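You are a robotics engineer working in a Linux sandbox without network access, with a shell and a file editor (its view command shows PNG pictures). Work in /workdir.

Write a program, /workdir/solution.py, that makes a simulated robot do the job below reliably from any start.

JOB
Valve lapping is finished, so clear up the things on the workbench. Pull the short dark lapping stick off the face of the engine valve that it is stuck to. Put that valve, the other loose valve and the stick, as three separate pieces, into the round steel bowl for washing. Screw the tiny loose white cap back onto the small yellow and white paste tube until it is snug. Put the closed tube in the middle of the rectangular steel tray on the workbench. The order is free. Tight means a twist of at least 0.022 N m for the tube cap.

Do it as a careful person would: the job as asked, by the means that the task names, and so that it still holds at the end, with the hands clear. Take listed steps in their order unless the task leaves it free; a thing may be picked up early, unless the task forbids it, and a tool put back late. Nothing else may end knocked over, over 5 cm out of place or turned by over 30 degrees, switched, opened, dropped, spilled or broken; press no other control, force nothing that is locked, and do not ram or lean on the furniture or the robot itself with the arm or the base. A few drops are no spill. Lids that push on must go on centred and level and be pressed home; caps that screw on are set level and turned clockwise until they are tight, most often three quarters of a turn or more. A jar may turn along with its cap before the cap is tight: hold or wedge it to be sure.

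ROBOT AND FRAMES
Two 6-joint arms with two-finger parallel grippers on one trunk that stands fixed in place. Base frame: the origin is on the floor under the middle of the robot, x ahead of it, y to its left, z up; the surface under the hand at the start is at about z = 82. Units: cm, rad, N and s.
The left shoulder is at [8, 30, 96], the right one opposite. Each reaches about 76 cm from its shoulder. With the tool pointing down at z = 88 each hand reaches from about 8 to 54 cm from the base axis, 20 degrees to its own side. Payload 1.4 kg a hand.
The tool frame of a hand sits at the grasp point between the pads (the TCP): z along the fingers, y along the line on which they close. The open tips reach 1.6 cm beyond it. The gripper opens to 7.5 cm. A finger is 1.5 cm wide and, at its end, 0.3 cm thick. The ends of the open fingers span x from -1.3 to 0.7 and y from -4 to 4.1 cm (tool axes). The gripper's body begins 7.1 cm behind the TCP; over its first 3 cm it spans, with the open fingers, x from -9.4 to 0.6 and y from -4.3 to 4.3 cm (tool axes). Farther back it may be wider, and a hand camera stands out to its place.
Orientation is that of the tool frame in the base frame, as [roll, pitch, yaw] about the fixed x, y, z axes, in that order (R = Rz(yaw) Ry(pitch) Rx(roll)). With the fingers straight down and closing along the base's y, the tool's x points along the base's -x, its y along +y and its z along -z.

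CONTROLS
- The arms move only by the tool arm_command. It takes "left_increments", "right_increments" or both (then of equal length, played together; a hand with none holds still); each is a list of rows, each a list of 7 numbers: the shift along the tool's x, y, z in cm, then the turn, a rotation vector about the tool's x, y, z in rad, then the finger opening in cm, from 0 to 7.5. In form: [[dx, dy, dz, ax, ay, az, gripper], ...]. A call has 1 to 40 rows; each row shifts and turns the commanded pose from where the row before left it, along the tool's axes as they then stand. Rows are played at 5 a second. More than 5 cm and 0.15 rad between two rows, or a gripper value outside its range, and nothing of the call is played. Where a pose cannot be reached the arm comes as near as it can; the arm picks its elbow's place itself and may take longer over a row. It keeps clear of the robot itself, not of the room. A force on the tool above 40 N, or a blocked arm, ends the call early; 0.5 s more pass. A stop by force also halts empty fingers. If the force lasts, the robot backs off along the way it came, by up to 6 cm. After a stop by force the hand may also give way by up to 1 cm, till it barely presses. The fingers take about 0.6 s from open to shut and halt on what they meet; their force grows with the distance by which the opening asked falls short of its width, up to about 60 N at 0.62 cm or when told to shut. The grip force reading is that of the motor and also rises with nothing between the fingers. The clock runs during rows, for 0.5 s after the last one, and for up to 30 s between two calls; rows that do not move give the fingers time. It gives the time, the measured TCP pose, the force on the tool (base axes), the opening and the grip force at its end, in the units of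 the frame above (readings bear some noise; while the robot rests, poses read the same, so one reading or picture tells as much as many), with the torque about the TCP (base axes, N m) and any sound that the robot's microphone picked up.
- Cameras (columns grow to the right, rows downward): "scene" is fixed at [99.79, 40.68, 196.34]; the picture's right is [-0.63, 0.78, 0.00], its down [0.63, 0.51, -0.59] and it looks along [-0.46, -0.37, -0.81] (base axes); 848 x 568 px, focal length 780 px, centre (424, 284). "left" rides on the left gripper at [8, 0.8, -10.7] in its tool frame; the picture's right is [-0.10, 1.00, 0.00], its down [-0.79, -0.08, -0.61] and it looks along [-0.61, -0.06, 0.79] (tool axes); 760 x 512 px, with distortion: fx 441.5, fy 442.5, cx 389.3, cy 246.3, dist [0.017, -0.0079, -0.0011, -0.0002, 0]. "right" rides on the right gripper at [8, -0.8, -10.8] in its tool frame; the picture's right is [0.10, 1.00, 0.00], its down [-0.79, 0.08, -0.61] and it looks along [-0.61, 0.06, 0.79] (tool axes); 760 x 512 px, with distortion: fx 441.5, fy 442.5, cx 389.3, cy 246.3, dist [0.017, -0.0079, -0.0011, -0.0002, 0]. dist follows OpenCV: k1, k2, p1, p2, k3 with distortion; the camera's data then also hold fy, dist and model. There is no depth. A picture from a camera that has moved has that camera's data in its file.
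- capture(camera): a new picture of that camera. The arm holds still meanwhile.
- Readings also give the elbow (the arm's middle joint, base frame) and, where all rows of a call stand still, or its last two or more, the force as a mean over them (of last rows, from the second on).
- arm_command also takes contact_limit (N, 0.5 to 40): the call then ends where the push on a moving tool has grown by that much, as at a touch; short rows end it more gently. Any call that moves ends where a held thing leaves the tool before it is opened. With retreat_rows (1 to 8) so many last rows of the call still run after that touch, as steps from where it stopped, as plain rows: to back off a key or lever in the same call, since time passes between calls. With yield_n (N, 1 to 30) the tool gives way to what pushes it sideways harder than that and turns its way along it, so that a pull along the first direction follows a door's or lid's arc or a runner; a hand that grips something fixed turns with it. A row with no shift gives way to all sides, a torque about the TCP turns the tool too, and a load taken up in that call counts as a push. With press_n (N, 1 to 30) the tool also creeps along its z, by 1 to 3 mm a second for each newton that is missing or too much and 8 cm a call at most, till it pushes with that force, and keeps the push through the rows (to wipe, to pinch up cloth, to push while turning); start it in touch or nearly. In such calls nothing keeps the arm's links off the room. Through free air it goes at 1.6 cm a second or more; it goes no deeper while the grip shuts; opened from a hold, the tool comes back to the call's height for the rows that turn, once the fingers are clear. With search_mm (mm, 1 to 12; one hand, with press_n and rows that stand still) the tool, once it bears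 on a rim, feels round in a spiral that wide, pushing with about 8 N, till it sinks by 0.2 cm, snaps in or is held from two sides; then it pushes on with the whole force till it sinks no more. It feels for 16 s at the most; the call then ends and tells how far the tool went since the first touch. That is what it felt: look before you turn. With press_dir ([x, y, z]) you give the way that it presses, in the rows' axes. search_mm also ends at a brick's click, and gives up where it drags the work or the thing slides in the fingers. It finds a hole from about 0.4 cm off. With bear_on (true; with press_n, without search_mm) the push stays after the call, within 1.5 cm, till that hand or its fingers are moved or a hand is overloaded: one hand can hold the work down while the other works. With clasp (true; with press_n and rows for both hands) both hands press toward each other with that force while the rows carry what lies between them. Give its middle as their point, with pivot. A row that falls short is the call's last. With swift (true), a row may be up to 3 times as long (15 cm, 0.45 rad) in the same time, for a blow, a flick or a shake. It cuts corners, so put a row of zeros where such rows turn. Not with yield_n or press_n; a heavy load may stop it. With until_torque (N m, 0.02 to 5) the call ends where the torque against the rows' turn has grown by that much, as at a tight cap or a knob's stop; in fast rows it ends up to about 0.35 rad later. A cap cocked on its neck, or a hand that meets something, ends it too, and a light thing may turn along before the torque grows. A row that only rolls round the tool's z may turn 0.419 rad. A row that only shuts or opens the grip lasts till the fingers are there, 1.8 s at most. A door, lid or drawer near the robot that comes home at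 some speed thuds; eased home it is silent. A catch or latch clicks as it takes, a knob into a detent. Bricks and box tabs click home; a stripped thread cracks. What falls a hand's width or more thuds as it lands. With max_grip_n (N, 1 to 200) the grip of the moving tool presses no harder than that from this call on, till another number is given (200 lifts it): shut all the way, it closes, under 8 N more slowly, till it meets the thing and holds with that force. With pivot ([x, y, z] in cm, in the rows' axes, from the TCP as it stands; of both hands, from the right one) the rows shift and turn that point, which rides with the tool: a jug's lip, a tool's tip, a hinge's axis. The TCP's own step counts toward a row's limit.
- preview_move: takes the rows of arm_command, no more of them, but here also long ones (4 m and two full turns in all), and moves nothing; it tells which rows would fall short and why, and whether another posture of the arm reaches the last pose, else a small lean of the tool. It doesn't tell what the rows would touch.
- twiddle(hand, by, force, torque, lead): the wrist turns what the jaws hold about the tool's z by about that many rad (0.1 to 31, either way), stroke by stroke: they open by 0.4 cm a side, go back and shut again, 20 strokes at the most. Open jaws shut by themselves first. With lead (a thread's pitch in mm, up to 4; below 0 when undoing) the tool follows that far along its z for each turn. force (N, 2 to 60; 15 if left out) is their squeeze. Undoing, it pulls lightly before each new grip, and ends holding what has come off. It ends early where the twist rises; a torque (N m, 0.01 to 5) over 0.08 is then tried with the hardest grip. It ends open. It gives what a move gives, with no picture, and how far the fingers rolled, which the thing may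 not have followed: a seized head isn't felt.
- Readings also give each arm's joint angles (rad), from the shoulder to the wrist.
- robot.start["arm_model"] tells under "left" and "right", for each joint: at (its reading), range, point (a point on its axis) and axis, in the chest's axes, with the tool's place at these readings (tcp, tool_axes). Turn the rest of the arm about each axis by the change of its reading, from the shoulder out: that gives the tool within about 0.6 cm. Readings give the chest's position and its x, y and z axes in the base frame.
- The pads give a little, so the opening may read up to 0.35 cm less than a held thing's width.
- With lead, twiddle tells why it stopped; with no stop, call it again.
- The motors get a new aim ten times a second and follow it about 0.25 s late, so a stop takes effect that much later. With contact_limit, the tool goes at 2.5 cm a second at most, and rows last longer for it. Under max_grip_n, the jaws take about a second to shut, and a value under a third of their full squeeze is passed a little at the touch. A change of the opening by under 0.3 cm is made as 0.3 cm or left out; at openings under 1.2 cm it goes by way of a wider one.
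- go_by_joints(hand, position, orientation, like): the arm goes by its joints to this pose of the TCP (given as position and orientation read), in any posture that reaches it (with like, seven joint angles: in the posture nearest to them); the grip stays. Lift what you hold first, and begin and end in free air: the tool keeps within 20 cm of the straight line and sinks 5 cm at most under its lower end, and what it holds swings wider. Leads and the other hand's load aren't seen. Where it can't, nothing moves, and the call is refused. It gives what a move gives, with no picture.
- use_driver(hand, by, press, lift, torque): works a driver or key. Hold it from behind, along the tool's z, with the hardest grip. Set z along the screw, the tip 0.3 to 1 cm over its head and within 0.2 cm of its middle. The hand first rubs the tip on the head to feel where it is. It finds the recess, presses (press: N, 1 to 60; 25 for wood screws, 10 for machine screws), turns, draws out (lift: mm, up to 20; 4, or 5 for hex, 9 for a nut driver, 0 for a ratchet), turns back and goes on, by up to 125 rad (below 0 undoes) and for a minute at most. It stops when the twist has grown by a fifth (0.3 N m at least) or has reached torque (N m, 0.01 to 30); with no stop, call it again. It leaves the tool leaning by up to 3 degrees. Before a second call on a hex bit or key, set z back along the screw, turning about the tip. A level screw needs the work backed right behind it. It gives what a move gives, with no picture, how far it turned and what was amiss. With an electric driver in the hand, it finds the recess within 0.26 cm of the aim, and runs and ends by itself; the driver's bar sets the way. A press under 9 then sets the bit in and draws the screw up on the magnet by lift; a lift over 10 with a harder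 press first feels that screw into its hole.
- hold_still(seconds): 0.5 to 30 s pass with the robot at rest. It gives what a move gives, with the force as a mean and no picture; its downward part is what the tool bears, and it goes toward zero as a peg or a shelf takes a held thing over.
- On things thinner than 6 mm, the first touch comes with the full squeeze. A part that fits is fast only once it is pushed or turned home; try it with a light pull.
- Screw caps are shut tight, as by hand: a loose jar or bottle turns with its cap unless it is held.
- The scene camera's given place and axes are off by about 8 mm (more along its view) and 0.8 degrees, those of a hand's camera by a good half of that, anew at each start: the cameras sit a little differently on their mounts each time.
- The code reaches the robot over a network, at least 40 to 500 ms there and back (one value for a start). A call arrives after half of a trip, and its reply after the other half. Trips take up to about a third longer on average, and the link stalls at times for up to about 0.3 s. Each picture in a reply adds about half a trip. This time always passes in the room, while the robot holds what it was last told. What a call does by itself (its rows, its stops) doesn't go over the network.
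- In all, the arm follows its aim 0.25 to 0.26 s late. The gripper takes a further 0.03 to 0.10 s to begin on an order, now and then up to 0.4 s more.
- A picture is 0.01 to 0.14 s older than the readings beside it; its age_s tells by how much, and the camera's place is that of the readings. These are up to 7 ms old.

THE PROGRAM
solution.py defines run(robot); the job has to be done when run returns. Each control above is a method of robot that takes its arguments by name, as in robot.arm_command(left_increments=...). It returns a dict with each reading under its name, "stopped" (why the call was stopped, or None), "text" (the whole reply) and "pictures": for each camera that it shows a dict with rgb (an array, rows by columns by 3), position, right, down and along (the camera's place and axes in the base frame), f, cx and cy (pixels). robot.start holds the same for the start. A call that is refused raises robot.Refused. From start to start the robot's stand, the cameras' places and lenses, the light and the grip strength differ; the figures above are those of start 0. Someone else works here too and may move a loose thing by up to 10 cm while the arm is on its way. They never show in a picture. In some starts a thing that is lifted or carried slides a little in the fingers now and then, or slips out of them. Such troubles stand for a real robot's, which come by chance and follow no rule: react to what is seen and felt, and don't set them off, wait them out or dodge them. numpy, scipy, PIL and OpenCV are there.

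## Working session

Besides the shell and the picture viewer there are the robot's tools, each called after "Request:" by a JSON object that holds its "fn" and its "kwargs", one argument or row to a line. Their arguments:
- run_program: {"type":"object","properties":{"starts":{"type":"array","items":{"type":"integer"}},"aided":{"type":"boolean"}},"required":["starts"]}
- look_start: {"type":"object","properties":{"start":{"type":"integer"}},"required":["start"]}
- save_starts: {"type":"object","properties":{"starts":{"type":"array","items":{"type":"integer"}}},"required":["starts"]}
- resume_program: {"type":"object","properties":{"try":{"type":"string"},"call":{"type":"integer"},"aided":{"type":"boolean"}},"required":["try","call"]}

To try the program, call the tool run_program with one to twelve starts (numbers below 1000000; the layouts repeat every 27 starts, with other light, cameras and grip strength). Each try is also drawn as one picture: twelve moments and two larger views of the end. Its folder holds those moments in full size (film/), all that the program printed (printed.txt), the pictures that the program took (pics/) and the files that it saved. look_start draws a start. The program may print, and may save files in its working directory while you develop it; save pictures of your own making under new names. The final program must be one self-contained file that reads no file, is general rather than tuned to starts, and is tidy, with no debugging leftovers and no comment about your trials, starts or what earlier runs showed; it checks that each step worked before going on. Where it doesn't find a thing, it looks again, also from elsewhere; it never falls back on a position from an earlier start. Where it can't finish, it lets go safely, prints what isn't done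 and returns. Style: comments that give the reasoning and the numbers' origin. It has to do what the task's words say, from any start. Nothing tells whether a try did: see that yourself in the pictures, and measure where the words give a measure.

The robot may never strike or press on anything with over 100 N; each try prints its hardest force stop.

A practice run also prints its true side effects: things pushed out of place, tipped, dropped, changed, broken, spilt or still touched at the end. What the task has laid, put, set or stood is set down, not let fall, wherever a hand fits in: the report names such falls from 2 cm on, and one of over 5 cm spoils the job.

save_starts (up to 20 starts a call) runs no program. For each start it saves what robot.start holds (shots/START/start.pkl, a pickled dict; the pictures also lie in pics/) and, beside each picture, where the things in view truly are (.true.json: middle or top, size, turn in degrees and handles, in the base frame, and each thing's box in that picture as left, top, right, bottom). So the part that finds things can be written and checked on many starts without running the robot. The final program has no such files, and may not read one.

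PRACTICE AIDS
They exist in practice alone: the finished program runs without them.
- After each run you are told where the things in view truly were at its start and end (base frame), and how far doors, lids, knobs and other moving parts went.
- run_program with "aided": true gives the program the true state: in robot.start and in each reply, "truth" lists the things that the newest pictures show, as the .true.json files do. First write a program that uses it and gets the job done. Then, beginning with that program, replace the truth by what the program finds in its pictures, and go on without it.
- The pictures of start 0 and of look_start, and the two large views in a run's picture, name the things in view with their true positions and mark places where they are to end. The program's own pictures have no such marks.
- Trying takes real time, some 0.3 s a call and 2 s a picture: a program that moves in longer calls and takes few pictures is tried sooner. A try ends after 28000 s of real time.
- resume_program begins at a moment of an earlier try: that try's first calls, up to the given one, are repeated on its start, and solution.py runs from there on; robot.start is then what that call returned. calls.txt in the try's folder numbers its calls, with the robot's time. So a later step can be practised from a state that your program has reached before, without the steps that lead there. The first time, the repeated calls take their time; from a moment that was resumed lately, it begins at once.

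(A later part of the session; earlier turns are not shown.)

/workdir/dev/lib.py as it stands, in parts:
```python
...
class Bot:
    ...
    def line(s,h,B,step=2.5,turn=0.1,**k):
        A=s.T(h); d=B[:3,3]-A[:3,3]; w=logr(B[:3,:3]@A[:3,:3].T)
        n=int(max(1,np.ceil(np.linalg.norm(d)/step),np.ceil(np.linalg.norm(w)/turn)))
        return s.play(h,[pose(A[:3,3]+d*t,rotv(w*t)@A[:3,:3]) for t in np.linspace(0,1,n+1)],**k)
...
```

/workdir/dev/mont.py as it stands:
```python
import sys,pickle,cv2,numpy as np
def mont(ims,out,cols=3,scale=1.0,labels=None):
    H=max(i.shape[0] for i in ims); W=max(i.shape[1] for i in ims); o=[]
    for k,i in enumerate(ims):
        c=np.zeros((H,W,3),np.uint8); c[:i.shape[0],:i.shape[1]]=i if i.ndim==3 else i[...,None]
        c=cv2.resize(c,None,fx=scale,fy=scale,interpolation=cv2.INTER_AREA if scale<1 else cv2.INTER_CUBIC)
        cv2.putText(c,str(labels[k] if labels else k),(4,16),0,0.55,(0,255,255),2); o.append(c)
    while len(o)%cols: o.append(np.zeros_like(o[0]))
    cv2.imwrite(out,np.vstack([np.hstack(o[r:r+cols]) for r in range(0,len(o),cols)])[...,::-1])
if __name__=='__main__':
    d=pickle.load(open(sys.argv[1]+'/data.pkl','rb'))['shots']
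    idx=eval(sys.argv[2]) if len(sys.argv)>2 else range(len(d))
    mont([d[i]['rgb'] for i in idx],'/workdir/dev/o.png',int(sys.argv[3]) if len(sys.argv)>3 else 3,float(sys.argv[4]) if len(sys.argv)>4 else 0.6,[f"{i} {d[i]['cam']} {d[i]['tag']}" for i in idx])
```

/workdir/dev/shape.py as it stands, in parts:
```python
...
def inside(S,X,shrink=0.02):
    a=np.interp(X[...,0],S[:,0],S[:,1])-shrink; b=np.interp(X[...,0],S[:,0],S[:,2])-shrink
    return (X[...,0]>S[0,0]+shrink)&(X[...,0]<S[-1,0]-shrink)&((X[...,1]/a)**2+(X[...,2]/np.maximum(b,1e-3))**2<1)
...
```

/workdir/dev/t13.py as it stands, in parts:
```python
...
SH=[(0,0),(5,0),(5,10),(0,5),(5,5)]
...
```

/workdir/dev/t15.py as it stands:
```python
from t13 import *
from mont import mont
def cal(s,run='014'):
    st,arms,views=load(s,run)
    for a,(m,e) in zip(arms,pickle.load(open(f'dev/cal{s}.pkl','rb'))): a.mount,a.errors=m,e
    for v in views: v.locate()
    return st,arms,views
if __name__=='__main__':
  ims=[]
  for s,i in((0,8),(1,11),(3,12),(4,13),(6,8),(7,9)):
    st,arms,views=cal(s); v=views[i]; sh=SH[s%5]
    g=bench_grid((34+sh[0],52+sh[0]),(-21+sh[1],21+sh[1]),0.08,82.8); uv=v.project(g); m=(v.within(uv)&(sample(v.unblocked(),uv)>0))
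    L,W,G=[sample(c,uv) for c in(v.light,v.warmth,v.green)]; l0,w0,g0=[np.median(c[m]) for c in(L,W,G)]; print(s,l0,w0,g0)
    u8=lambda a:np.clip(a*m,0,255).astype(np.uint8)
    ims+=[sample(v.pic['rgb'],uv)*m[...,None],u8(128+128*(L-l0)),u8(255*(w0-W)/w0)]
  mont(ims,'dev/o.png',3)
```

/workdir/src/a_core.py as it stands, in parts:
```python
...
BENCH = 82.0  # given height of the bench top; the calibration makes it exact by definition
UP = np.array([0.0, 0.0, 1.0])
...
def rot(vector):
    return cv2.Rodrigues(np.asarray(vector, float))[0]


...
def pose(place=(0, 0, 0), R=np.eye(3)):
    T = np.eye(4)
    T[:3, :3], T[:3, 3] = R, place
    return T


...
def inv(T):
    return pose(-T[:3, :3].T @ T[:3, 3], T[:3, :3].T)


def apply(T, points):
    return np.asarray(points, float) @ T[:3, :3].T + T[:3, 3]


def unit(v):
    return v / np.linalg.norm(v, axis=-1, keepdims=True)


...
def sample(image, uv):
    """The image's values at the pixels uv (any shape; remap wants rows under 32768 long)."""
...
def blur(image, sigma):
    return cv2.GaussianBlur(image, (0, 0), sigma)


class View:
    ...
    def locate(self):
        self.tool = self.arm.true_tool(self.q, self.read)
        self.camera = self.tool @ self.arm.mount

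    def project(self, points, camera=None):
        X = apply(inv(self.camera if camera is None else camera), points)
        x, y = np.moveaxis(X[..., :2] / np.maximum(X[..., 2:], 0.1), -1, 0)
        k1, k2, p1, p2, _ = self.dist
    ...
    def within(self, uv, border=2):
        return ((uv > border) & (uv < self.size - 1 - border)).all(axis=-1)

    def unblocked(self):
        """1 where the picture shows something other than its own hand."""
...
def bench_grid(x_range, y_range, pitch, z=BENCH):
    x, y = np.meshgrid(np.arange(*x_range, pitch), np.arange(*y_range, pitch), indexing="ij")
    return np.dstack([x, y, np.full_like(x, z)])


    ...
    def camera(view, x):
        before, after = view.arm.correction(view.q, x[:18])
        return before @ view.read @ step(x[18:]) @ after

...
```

View /workdir/dev/o.png

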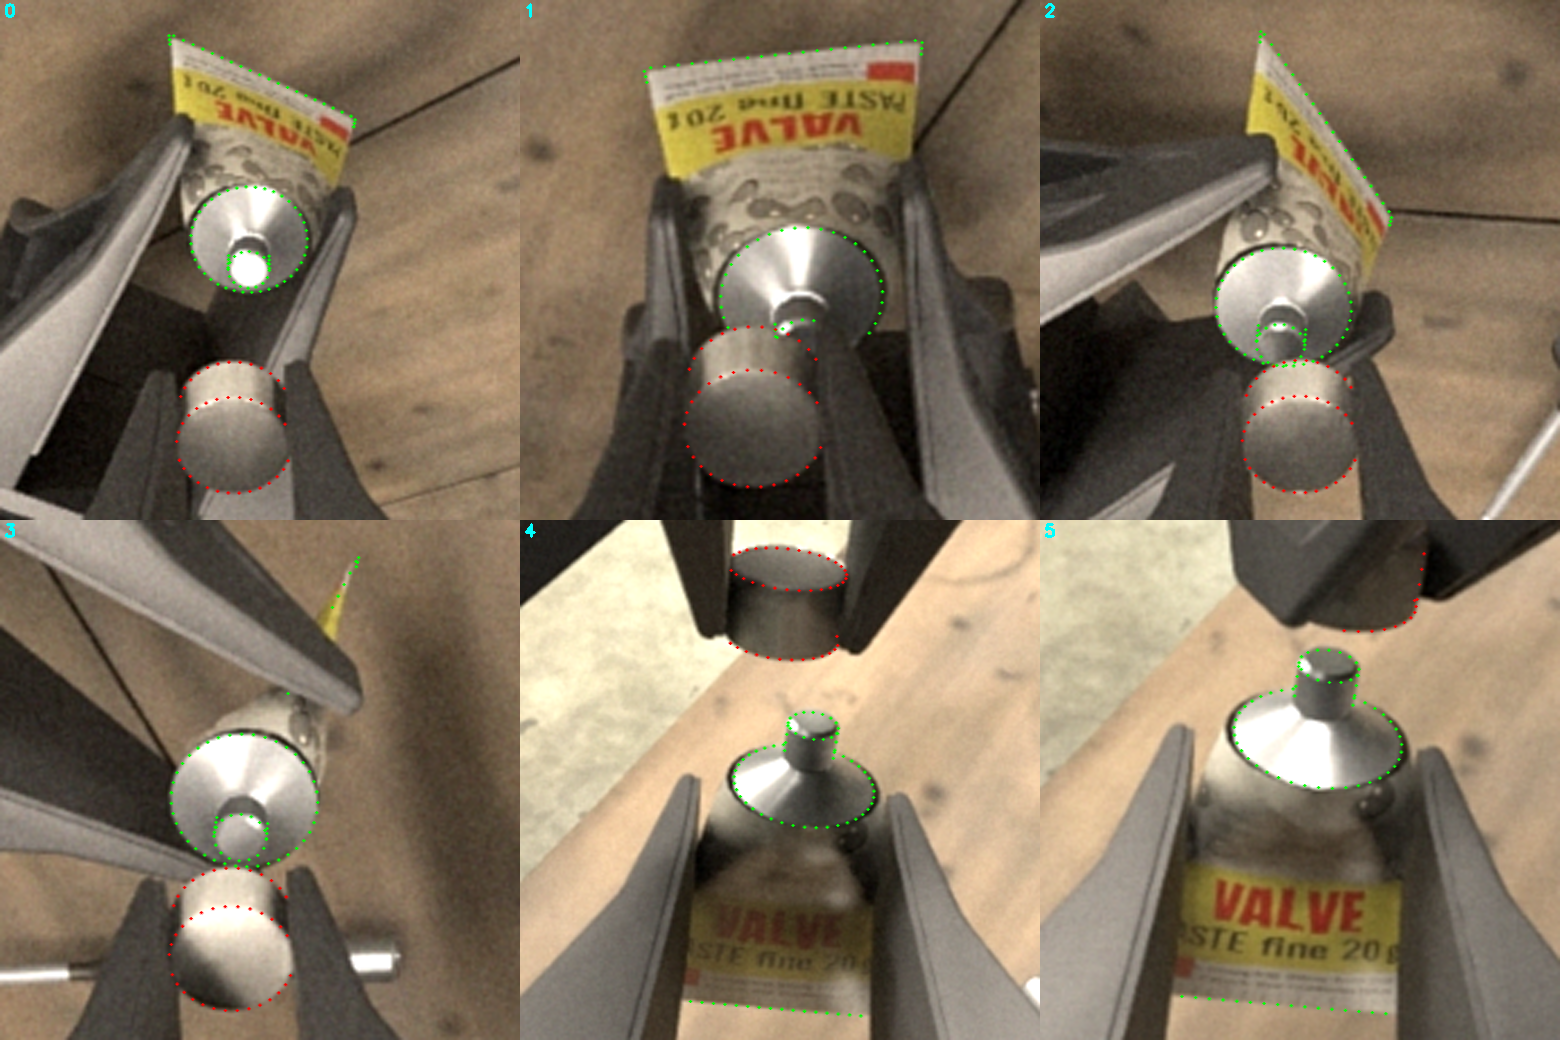

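View /workdir/start0/pics/000_scene.png

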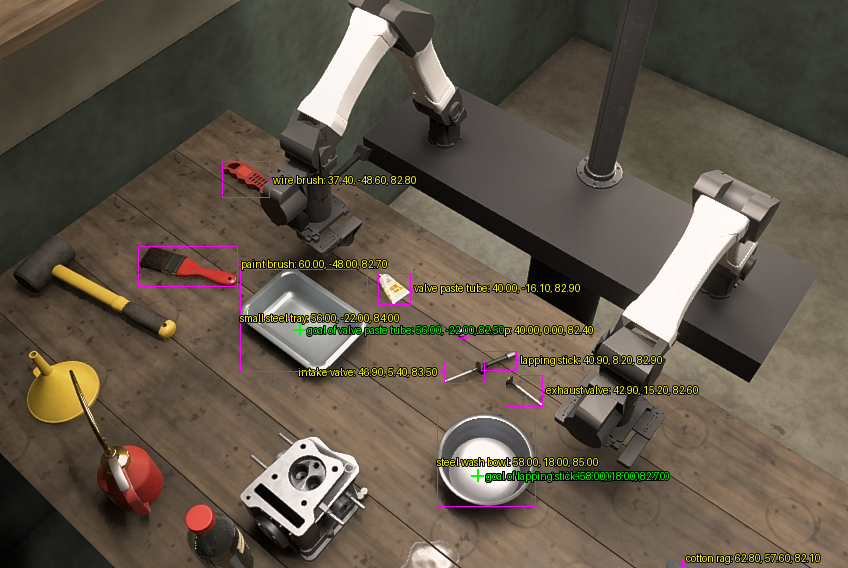

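```bash
cd /workdir
cat > dev/t17.py <<'E'
from t15 import *
st,arms,views=cal(2)
mont([v.pic['rgb'] for v in views],'dev/o.png',4,0.52)
for t in st['truth']: print(t)
E
python3 dev/t17.py
```

```text
{'name': 'intake valve', 'centre': [51.9, 15.4, 83.5], 'size': [2.5, 2.5, 6.8], 'yaw': -90.0, 'tilt': 95, 'foot_top_z': [81.8, 85.3]}
{'name': 'steel wash bowl', 'centre': [63.0, 28.0, 85.0], 'size': [14.6, 14.2, 6.0], 'yaw': -90.0, 'tilt': 0, 'foot_top_z': [82.0, 88.0]}
{'name': 'exhaust valve', 'centre': [47.9, 25.2, 82.6], 'size': [2.1, 2.1, 6.8], 'yaw': 148.0, 'tilt': 83, 'foot_top_z': [81.0, 84.3]}
{'name': 'lapping stick', 'centre': [45.9, 18.2, 82.9], 'size': [1.8, 1.8, 6.6], 'yaw': -90.0, 'tilt': 95, 'foot_top_z': [81.6, 84.3]}
{'name': 'valve paste tube', 'centre': [45.0, -6.1, 82.9], 'size': [1.9, 3.9, 6.2], 'yaw': 90.0, 'tilt': 87, 'foot_top_z': [81.8, 84.0]}
{'name': 'small steel tray', 'centre': [61.0, -12.0, 84.0], 'size': [20.0, 13.5, 4.0], 'yaw': -90.0, 'tilt': 0, 'foot_top_z': [82.0, 86.0]}
{'name': 'wire brush', 'centre': [42.4, -38.6, 82.8], 'size': [25.9, 5.2, 1.7], 'yaw': -90.0, 'tilt': 0, 'foot_top_z': [82.0, 83.7]}
{'name': 'tube cap', 'centre': [45.0, 10.0, 82.4], 'size': [1.5, 1.4, 0.9], 'yaw': -90.0, 'tilt': 0, 'foot_top_z': [82.0, 82.9]}
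{'name': 'paint brush', 'centre': [65.0, -38.0, 82.7], 'size': [18.7, 4.3, 1.4], 'yaw': -70.0, 'tilt': 0, 'foot_top_z': [82.0, 83.4], 'handles': [[63.1, -32.9, 82.6]]}
```

View /workdir/dev/o.png

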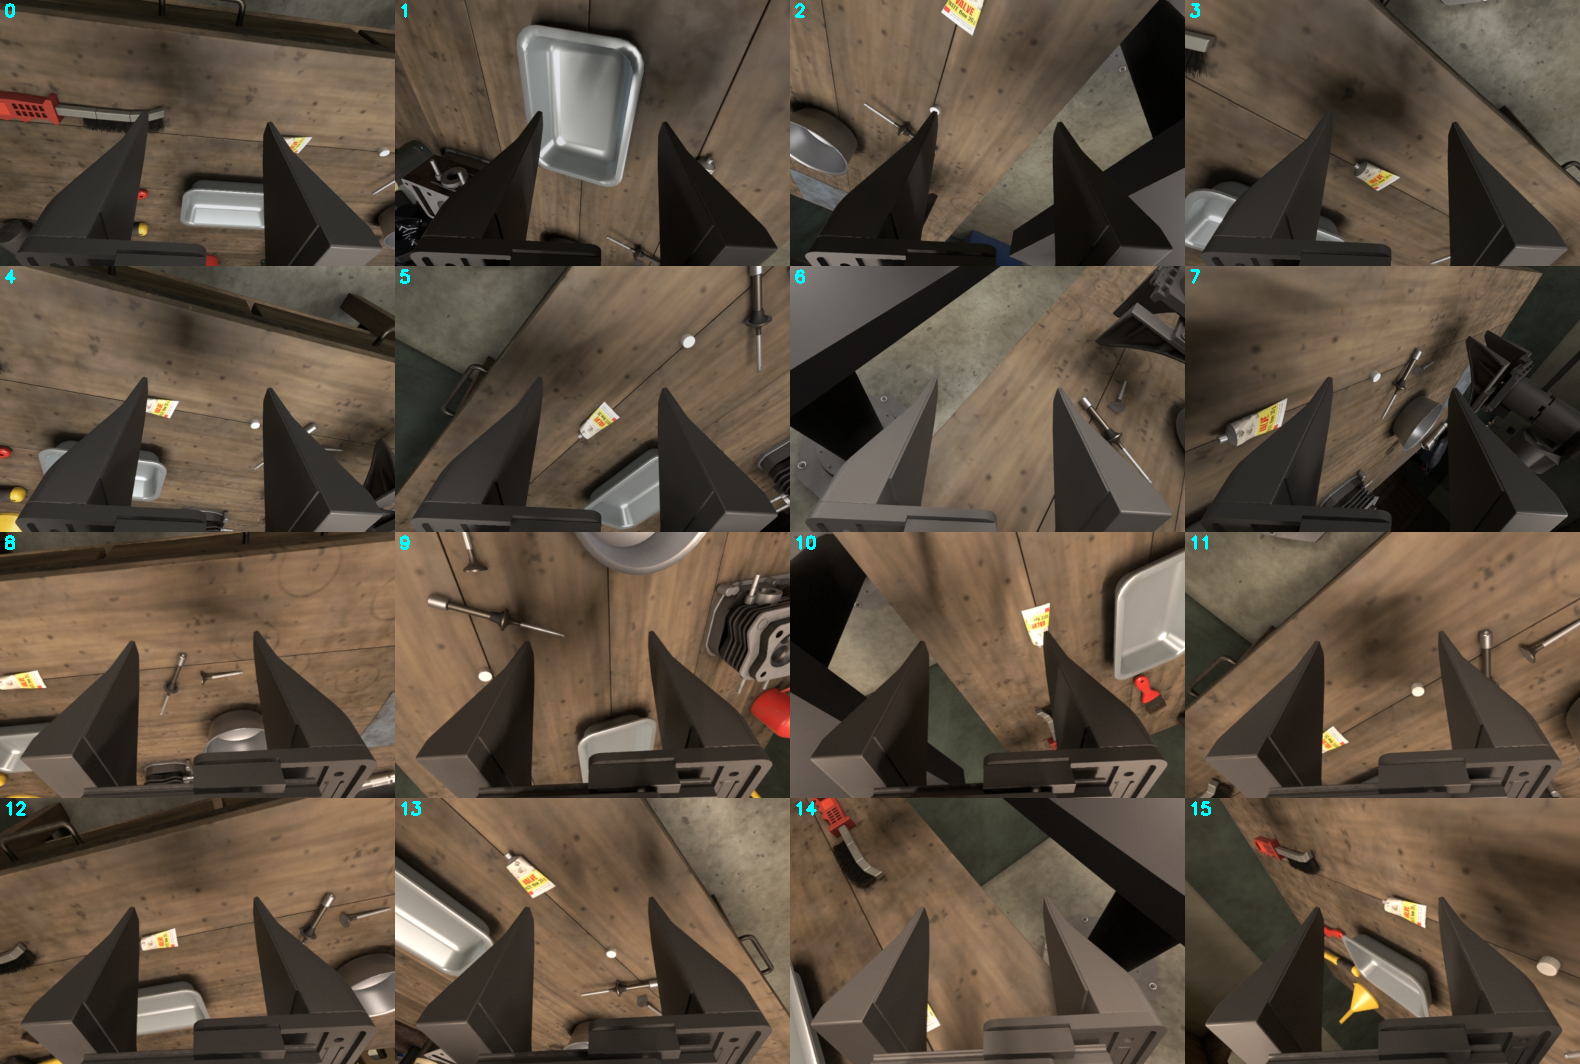

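```bash
cd /workdir; cat > dev/t18.py <<'E'
from t15 import *
def plane(v,o,ax,lo,hi,half,pitch=0.016):
    ax=unit(np.array(ax,float)); side=unit(np.cross(ax,v.camera[:3,3]-o))
    s,t=np.meshgrid(np.arange(lo,hi,pitch),np.arange(-half,half,pitch))
    im=sample(v.pic['rgb'],v.project(o+s[...,None]*ax+t[...,None]*side)); im=np.clip(255*(im/255.)**0.7,0,255).astype(np.uint8)
    for k in range(int(np.ceil(lo)),int(hi)+1):
        x=int((k-lo)/pitch); cv2.line(im,(x,0),(x,12),(0,255,0)); cv2.putText(im,str(k),(x+2,26),0,.4,(0,255,0))
    for k in(-1,-.5,0,.5,1): y=int((k+half)/pitch); cv2.line(im,(0,y),(14,y),(0,255,0))
    return im
ims=[]
def dirn(h,p): h=np.radians(h); return [np.cos(h)*np.cos(p),np.sin(h)*np.cos(p),np.sin(p)]
for s,i in((2,9),(0,9),(3,9),(5,11),(1,9)):
    st,arms,views=cal(s); sh=np.r_[SH[s%5],0]; v=views[i]
    ims.append(plane(v,np.array([43.8,6.9,83.3])+sh,dirn(-24.7,.08),-7.5,7.5,1.8,.02))
    ims.append(plane(v,np.array([42.8,11.9,83.0])+sh,dirn(87,-.12),-2,8,1.8,.02))
mont(ims,'dev/o.png',2)
E
python3 dev/t18.py
```

```text
(no output)
```

View /workdir/dev/o.png

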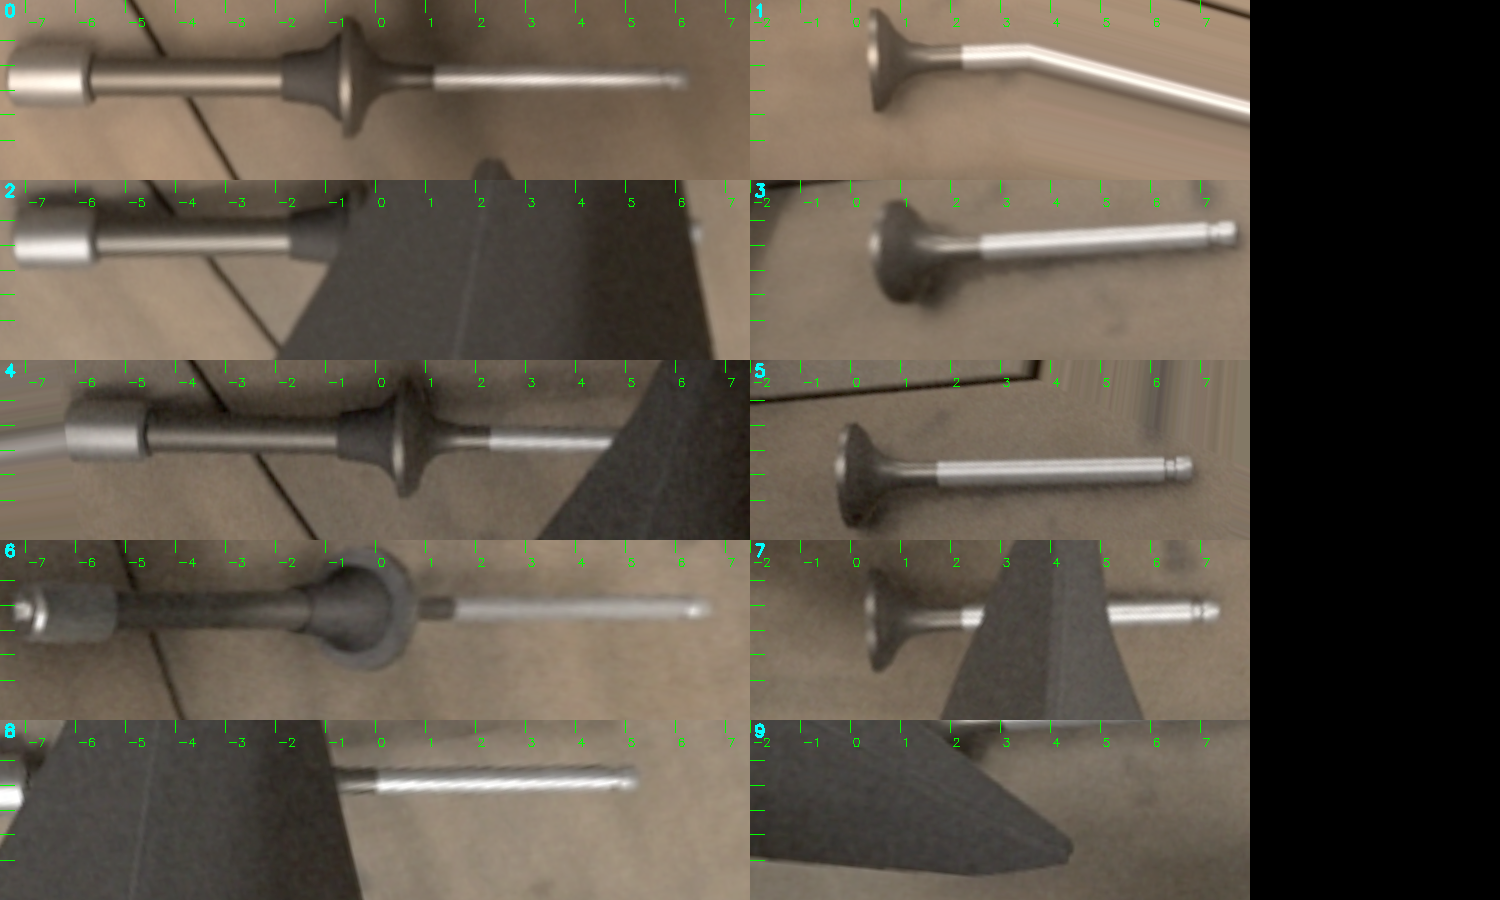

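```bash
cd /workdir; cat > dev/t19.py <<'E'
from t15 import *
ims=[]
def ortho(v,c,z,half,pitch,ch=None):
    g=bench_grid((c[0]-half,c[0]+half),(c[1]-half,c[1]+half),pitch,z); uv=v.project(g); m=v.within(uv)
    if ch: 
        W=sample(v.warmth,uv); im=np.repeat(np.clip(128+300*(W-np.percentile(W[m],80))+60,0,255).astype(np.uint8)[...,None],3,2)*m[...,None]
    else: im=sample(v.pic['rgb'],uv)*m[...,None]
    im=np.ascontiguousarray(im)
    for k in range(-int(half),int(half)+1):
        x=int((k+half)/pitch); cv2.line(im,(x,0),(x,10 if k%5 else 20),(0,255,0)); cv2.line(im,(0,x),(10 if k%5 else 20,x),(0,255,0))
    return im
for s,i,c,z in((0,9,(58,18),88),(3,9,(58,18),88),(5,9,(58,18),88),(2,1,(56,-22),86),(3,1,(56,-22),86),(4,1,(56,-22),86)):
    st,arms,views=cal(s); ims+=[ortho(views[i],np.add(c,SH[s%5]),z,12,.06),ortho(views[i],np.add(c,SH[s%5]),z,12,.06,1)]
mont(ims,'dev/o.png',4)
E
python3 dev/t19.py
```

```text
(no output)
```

View /workdir/dev/o.png

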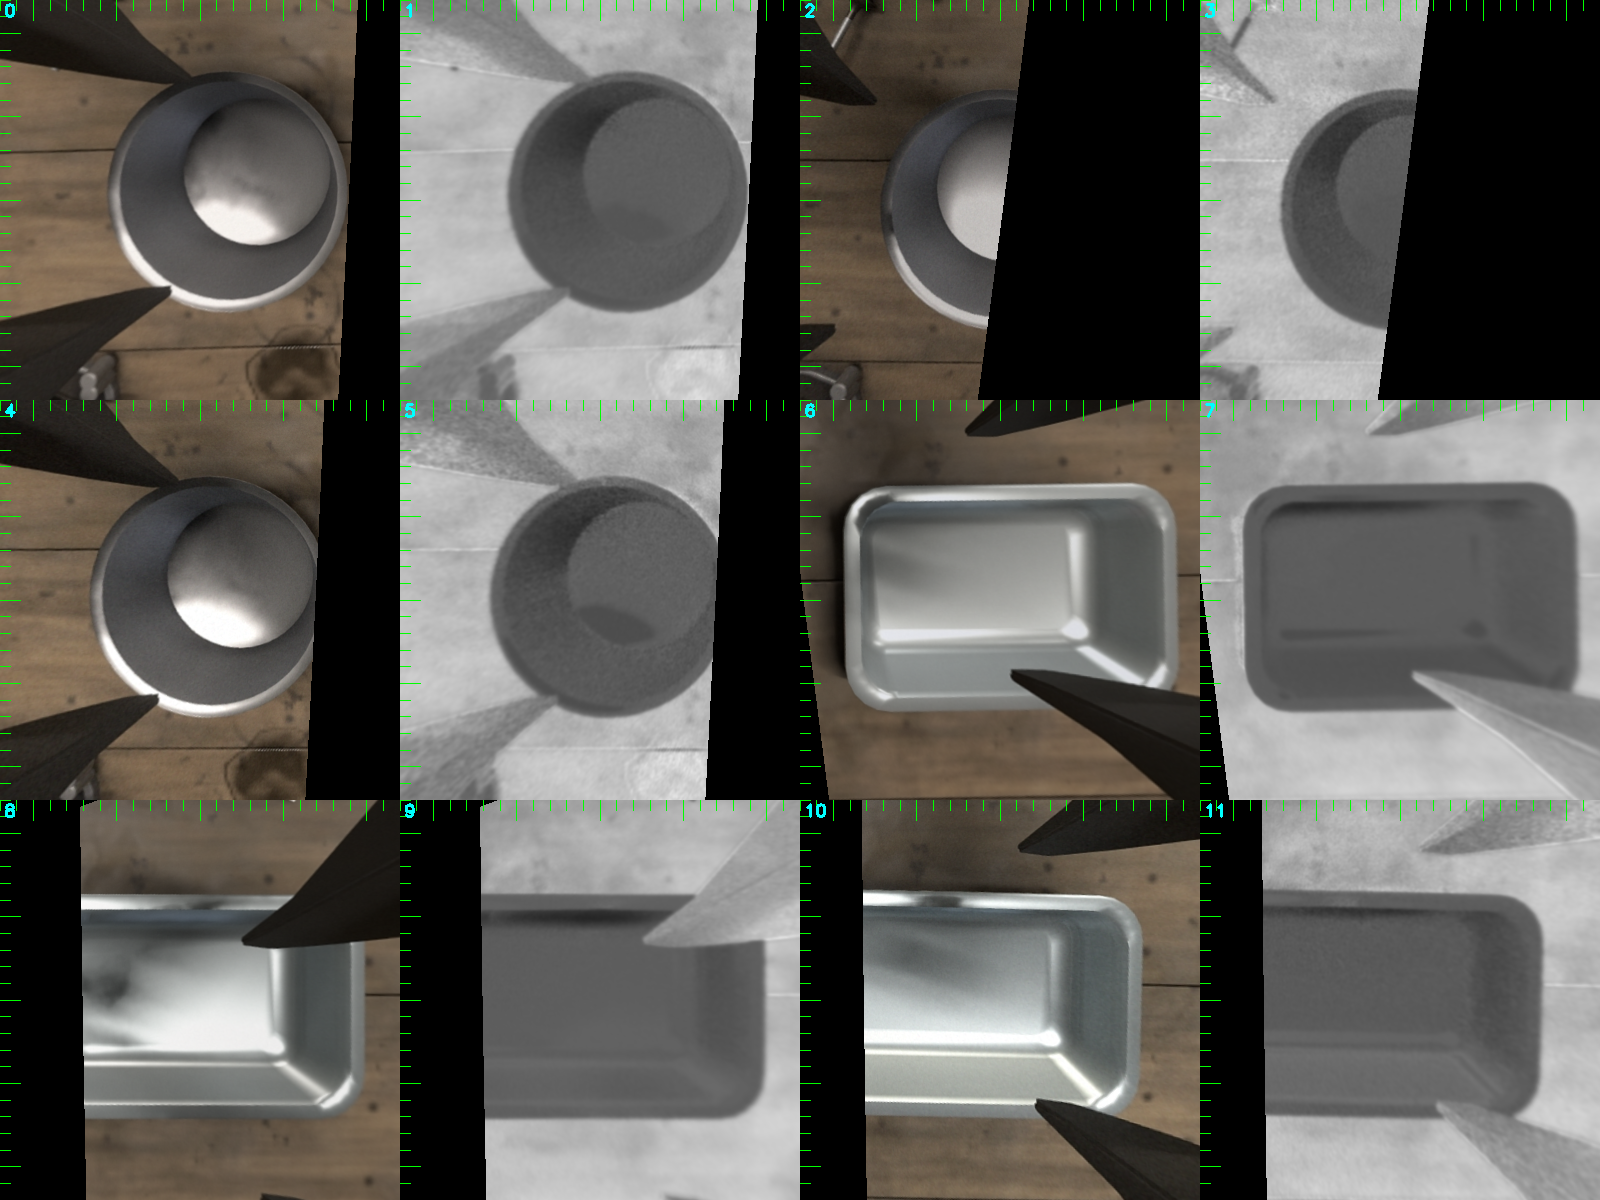

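```bash
cd /workdir; cat > src/b_things.py <<'E'
from a_core import *  # BUILD: drop


# ---------------------------------------------------------------- the things

# How a part stands out from the wood beside it: the fall in (warmth, light, green) from
# outside to inside that counts as a full match. Each is about half the usual fall.
GREY, DARK, WHITE, YELLOW = np.array([[1 / 0.16, 0, 0], [1 / 0.3, 1 / 0.5, 0],
                                      [1 / 0.35, -1 / 1.0, 0], [0, 0, -1 / 0.4]])


def loop(count):
    """Angles round a circle, each paired with one a little further on."""
    return (np.arange(count)[:, None] + [0, 0.1]) * 2 * np.pi / count


class Rod:
    """A thing made of oval sections along its x axis.

    sections: rows of (x, half width), or of (x, half width, half height, height of the middle)
    rings: the x at which an edge runs round it
    paint: rows of (from x, to x, how it stands out); the first serves to anchor the search
    rest: (height of its origin, rise of its axis in rad) as it lies on a level top"""

    headings = np.radians(np.arange(0, 360, 4))

    def __init__(self, name, sections, rings, paint, rest):
        self.name, self.rings = name, rings
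        self.sections = np.array([s if len(s) == 4 else (*s, s[1], 0) for s in sections], float)
        self.ends = self.sections[[0, -1], 0]
        self.rest = pose([0, 0, rest[0]], rot([0, -rest[1], 0]))
        marks = [(x, look) for a, b, look in paint for x in np.linspace(a, b, int((b - a) / 0.6) + 2)]
        x, self.looks = map(np.array, zip(*marks))
        wide, _, z = self.section(x)
        self.inside, self.outside = (
            np.stack(np.broadcast_arrays(x[:, None], y, z[:, None]), axis=-1)
            for y in (np.outer(wide, [-0.6, 0, 0.6]), np.outer(1.2 * wide + 0.3, [-1, 1])))
        self.anchor = np.array([np.mean(paint[0][:2]), 0, 0])
        self.hull = np.vstack([self.ring(x, 8)[:, 0] for x in np.linspace(*self.ends, 8)])

    def section(self, x):
        return [np.interp(x, self.sections[:, 0], column) for column in self.sections.T[1:]]

    def ring(self, x, count):
        wide, high, z = self.section(x)
        angle = loop(count)
        return np.stack([x + 0 * angle, wide * np.cos(angle), z + high * np.sin(angle)], axis=-1)

    def outline(self, eye):
        """Point pairs on the edges that an eye at this place would see if nothing hid them."""
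        x = np.arange(self.ends[0] + 0.1, self.ends[1] - 0.05, 0.16)[:, None] + [0, 0.02]
        wide, high, z = self.section(x)
        ey, ez = -(eye[2] - z), eye[1]  # across the line of sight
        size = np.hypot(wide * ey, high * ez) + 1e-9
        sides = [np.stack([x, k * wide ** 2 * ey / size, z + k * high ** 2 * ez / size], axis=-1) for k in (1, -1)]
        return np.vstack(sides + [self.ring(x, int(8 + 32 * self.section(x)[0])) for x in self.rings])

    def gap(self, points):
        """About how far points are from the thing; below zero inside."""
        x, y, z = np.moveaxis(points, -1, 0)
        wide, high, middle = self.section(x)
        radial = np.hypot(y, z - middle) * (1 - 1 / (np.hypot(y / wide, (z - middle) / high) + 1e-9))
        return np.maximum(np.where(np.hypot(y, z - middle) < 0.01, -high, radial),
                          np.maximum(self.ends[0] - x, x - self.ends[1]))


class Cap(Rod):
    """The cap stands on its mouth, so it is a white spot whichever way it is turned."""

    headings = np.zeros(1)

    def __init__(self):
        super().__init__("cap", [(0, 0.72), (0.835, 0.71)], [0, 0.835], [(0, 0.835, WHITE)], (0, np.pi / 2))
        spokes = self.ring(0, 12)[:, 0].reshape(2, 6, 3).swapaxes(0, 1) / 0.72
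        self.inside, self.outside = 0.35 * spokes + [0.5, 0, 0], 1.3 * spokes + [0.4, 0, 0]
        self.looks = np.tile(WHITE, (6, 1))


class Vessel:
    """An open steel vessel whose rim is a rectangle with round corners; its origin is on the bench."""

    rest, anchor = np.eye(4), np.zeros(3)

    def __init__(self, name, half_size, corner, height, wall):
        self.name, self.corner, self.height, self.wall = name, corner, height, wall
        self.straight = np.array(half_size) - corner
        self.headings = np.radians(np.arange(0, 180, 5)) if self.straight.any() else np.zeros(1)
        self.inside, self.outside = (self.rim(out, 32)[:, :1] for out in (-0.5, 0.7))
        self.looks = np.tile(GREY, (32, 1))

    def beyond_rim(self, points):
        over = np.abs(points[..., :2]) - self.straight
        return np.linalg.norm(np.maximum(over, 0), axis=-1) + np.minimum(over.max(axis=-1), 0) - self.corner

    def rim(self, out, count):
        spokes = np.stack([np.cos(loop(count)), np.sin(loop(count)), 0 * loop(count)], axis=-1)
        points = 8 * spokes
        for _ in range(12):
            points += spokes * (out - self.beyond_rim(points))[..., None]
        return points + self.height * UP

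    def outline(self, eye):
        return self.rim(0, 90)

    def gap(self, points):
        """About how far points are from the wall, which leans in by `wall` from the lip to the floor."""
        out, below = self.beyond_rim(points), self.height - points[..., 2]
        inward = -out - 0.7 - self.wall * np.clip(below / self.height, 0, 1)
        return np.maximum(np.maximum(out, inward), -below)


def valve_sections(head):
    return [(0, head), (0.15, head), (0.35, 0.78 * head), (0.7, 0.47), (1.1, 0.3), (1.5, 0.25), (6.8, 0.25)]


# Sizes in cm, measured in calibrated hand pictures. Valves and stick have their origin on
# the valve's face, the tube at the tip of its nozzle, the cap in its mouth.
VALVE_PAINT = [(2.1, 6.5, GREY), (0.15, 1.3, DARK)]
STICK_SECTIONS = [(-6.65, 0.58), (-5.1, 0.58), (-5.05, 0.42), (-1.35, 0.42), (-1.3, 0.5), (-0.5, 0.62), (-0.01, 0.9)]
STICK_PAINT = [(-6.3, -5.4, GREY), (-4.6, -0.4, DARK)]
TUBE_BODY = [(-6.22, 1.99, 0.03, -0.71), (-5.2, 1.83, 0.2, -0.6), (-3.2, 1.42, 0.62, -0.27),
             (-1.2, 1.02, 0.95, 0), (-0.923, 0.952), (-0.55, 0.36)]
TUBE_PAINT = [(-4.9, -3.5, YELLOW), (-5.9, -5.6, WHITE), (-2.7, -1.0, GREY)]

LOOSE_VALVE = Rod("loose valve", valve_sections(1.06), [0, 1.8, 6.8], VALVE_PAINT, (1.05, -0.12))
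FREED_VALVE = Rod("freed valve", valve_sections(1.22), [0, 1.8, 6.8], VALVE_PAINT, (1.21, -0.145))
STICK = Rod("stick", STICK_SECTIONS, [-6.65, -5.1, -0.01], STICK_PAINT, (0.9, 0.05))
PAIR = Rod("stick with its valve", STICK_SECTIONS + valve_sections(1.22), [-6.65, -5.1, 0, 1.8, 6.8],
           VALVE_PAINT + STICK_PAINT, (1.23, 0.095))
TUBE = Rod("tube", TUBE_BODY + [(-0.51, 0.326), (0, 0.326)], [-6.22, -0.923, 0], TUBE_PAINT, (1.0, 0.045))
CAP = Cap()
BOWL = Vessel("bowl", (7.15, 7.15), 7.15, 6.0, 1.2)
TRAY = Vessel("tray", (10.0, 6.75), 2.6, 4.0, 1.4)


# ---------------------------------------------------------------- finding things

WORK_AREA = (24, 76), (-44, 44)  # the part of the bench top that the hands reach, and a rim's width more


def lying(shape, x, y, heading):
    """The pose of a thing at rest on the bench, with its anchor over (x, y)."""
    T = pose(R=rot(heading * UP)) @ shape.rest
    return pose([x, y, BENCH] - apply(T, shape.anchor) * [1, 1, 0]) @ T


def heading_of(T):
    return np.arctan2(T[1, 0], T[0, 0])


def likeness(shape, places, views):
    """For rows of (x, y, heading): how much it looks as if the thing lay there, up to 1.

    Parts that no view shows count as nothing."""
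    count = shape.inside.shape[1]
    local = apply(inv(lying(shape, 0, 0, 0) @ inv(shape.rest)) if False else lying(shape, 0, 0, 0),
                  np.concatenate([shape.inside, shape.outside], axis=1))
    x, y, heading = places.T[:, :, None, None]
    flat = (local[..., 0] + 1j * local[..., 1]) * np.exp(1j * heading) + x + 1j * y
    points = np.stack(np.broadcast_arrays(flat.real, flat.imag, local[..., 2]), axis=-1)
    total, weight = 0, 0
    for view in views:
        values = sample(view.layers, view.project(points))
        fall = values[..., count:, :3] - values[..., :count, :3].mean(axis=-2, keepdims=True)
        match = np.clip((fall * shape.looks[:, None]).sum(axis=-1).min(axis=-1), -0.5, 1.5)
        seen = values[..., 3].min(axis=-1) > 0.99
        total, weight = total + seen * np.tanh(1.5 * match), weight + seen
    return (total / np.maximum(weight, 1)).mean(axis=1)


def spots(shape, views, others):
    """Places on the bench that are greyer (or yellower) than the wood, where an anchor may be."""
    grid = bench_grid(*WORK_AREA, 0.15, apply(lying(shape, 0, 0, 0), shape.inside[0, 0])[2])
    total, weight = 0, 0
    for view in views:
        values = sample(view.layers, view.project(grid))
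        seen = values[..., 3] > 0.99
        if seen.any():
            fall = np.percentile(values[seen][:, :3], 60, axis=0) - values[..., :3]
            total, weight = total + seen * np.clip(fall @ shape.looks[0], 0, 2), weight + seen
    level = blur((total / np.maximum(weight, 1) + 0 * grid[..., 0]).astype(np.float32), 1)
    if isinstance(shape, Vessel):
        return grid[::6, ::6][blur(level, 20)[::6, ::6] > 0.5][:, :2]
    level -= cv2.morphologyEx(level, cv2.MORPH_OPEN, np.ones((27, 27)))  # nothing wider than 4 cm
    for other, T in others.items():
        local = apply(inv(T), grid)
        level[(other.beyond_rim(local) if isinstance(other, Vessel) else other.gap(local)) < 0.4] = 0
    peaks = (level > 0.3) & (level >= cv2.dilate(level, np.ones((3, 3))) - 0.05)
    found = []
    for point in grid[peaks][np.argsort(-level[peaks])][:3000, :2]:
        if len(found) < 150 and all(np.abs(point - found).max(axis=1) > 0.5) if found else True:
            found.append(point)
    return np.reshape(found, (-1, 2))


def search(shape, views, others):
    """The likeliest resting pose of a thing, and its likeness there."""
    places = np.array([(*spot, heading) for spot in spots(shape, views, others) for heading in shape.headings])
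    if not len(places):
        return None, 0.0
    scores = np.concatenate([likeness(shape, part, views) for part in np.array_split(places, len(places) // 2000 + 1)])
    places = places[np.argsort(-scores)[:12]]
    moves = np.array(list(itertools.product((0, -1, 1), repeat=3))) * [1, 1, 0.15 * (len(shape.headings) > 1)]
    for size in (0.6, 0.4, 0.3, 0.2, 0.15, 0.1, 0.05):
        tries = places[:, None] + size * moves
        scores = likeness(shape, tries.reshape(-1, 3), views).reshape(len(places), -1)
        places = tries[np.arange(len(places)), scores.argmax(axis=1)]
    best = scores.max(axis=1).argmax()
    return lying(shape, *places[best]), scores.max()
E
python3 - <<'E'
import re
p='/workdir/src/b_things.py'; s=open(p).read()
s=s.replace("""apply(inv(lying(shape, 0, 0, 0) @ inv(shape.rest)) if False else lying(shape, 0, 0, 0),
                  np.concatenate""","apply(lying(shape, 0, 0, 0), np.concatenate")
open(p,'w').write(s)
p='/workdir/src/a_core.py'; s=open(p).read()
s=s.replace("""        self.camera = self.tool @ self.arm.mount

    def project""","""        self.camera = self.tool @ self.arm.mount
        free = cv2.copyMakeBorder(self.unblocked()[2:-2, 2:-2], 2, 2, 2, 2, cv2.BORDER_CONSTANT)
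        self.layers = np.dstack([self.warmth, self.light, self.green, free])

    def project""")
open(p,'w').write(s)
E
cat > dev/t20.py <<'E'
from t15 import *
from b_things import *
for s in range(8):
    st,arms,views=cal(s); views=[v for i,v in enumerate(views) if i%8 in(0,1,2,4,5,7)]; known={}; out=[]; t=time.time()
    for sh in(BOWL,TRAY,TUBE,PAIR,LOOSE_VALVE,CAP,STICK):
        T,sc=search(sh,views,known)
        if T is not None:
            if sh is not STICK: known[sh]=T
            T2,sc2=search(sh,views,{**known,sh:T})
            out.append('%s %.1f %.1f %.0f s%.2f/%.2f'%(sh.name[:5],*(T[:2,3]-SH[s%5]),np.degrees(heading_of(T)),sc,sc2))
    print(s,' | '.join(out),'t%.0f'%(time.time()-t),flush=True)
E
python3 dev/t20.py
```

```text
0 bowl 57.2 19.3 0 s0.94/0.94 | tray 56.8 -20.6 93 s0.88/0.88 | tube 40.5 -18.6 -93 s0.86/0.32 | stick 43.7 7.9 -22 s0.58/0.26 | loose 42.4 13.1 89 s0.76/0.40 | cap 40.3 0.8 0 s0.95/0.72 | stick 24.3 18.2 90 s0.50/0.41 t24
1 bowl 55.8 19.7 0 s0.89/0.89 | tray 55.2 -20.1 92 s0.81/0.81 | tube 39.3 -18.0 -91 s0.79/0.33 | stick 42.3 8.3 -20 s0.54/0.22 | loose 40.9 13.4 89 s0.57/0.34 | cap 38.7 1.5 0 s0.91/0.74 | stick 35.7 9.9 174 s0.59/0.55 t26
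2 bowl 56.9 18.5 0 s0.85/0.85 | tray 55.5 -21.4 89 s0.85/0.85 | tube 39.4 -18.8 -97 s0.85/0.55 | stick 43.1 7.4 -21 s0.43/0.26 | loose 42.3 12.5 88 s0.52/0.32 | cap 39.7 0.6 0 s0.90/0.72 | stick 36.2 -44.0 -95 s0.63/0.63 t28
3 bowl 58.3 17.4 0 s0.83/0.83 | tray 56.2 -21.8 88 s0.91/0.91 | tube 40.1 -19.3 -97 s0.89/0.38 | stick 44.1 6.9 -22 s0.49/0.35 | loose 43.4 12.1 88 s0.68/0.25 | cap 40.6 0.2 0 s0.96/0.70 | stick 44.2 6.6 -28 s0.45/0.38 t28
4 bowl 58.9 16.5 0 s0.88/0.88 | tray 56.1 -23.5 88 s0.94/0.94 | tube 40.4 -20.4 -94 s0.86/0.47 | stick 44.9 5.7 -24 s0.50/0.18 | loose 44.1 10.9 87 s0.49/0.26 | cap 41.2 -0.8 0 s0.97/0.70 | stick 36.0 -43.5 -88 s0.47/0.48 t28
5 bowl 57.5 18.1 0 s0.92/0.92 | tray 56.1 -21.2 91 s0.82/0.82 | tube 39.8 -19.2 -97 s0.90/0.26 | stick 44.0 7.1 -23 s0.52/0.30 | loose 42.7 12.3 88 s0.76/0.67 | cap 40.1 0.3 0 s0.95/0.70 | stick 71.9 -46.7 -69 s0.59/0.59 t28
6 bowl 57.8 17.7 0 s0.91/0.91 | tray 56.2 -22.1 90 s0.88/0.88 | tube 40.4 -19.4 -93 s0.82/0.50 | stick 44.3 6.7 -22 s0.52/0.22 | loose 43.2 11.9 87 s0.64/0.32 | cap 40.5 -0.0 0 s0.97/0.73 | stick 44.3 6.4 -29 s0.57/0.51 t30
7 bowl 58.4 16.9 0 s0.90/0.90 | tray 56.0 -22.8 87 s0.88/0.88 | tube 39.9 -19.9 -97 s0.87/0.56 | stick 44.3 6.1 -23 s0.47/0.26 | loose 36.2 -13.5 -9 s0.34/0.57 | cap 40.7 -0.5 0 s0.86/0.59 | stick 36.0 -42.9 -88 s0.44/0.49 t29
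```

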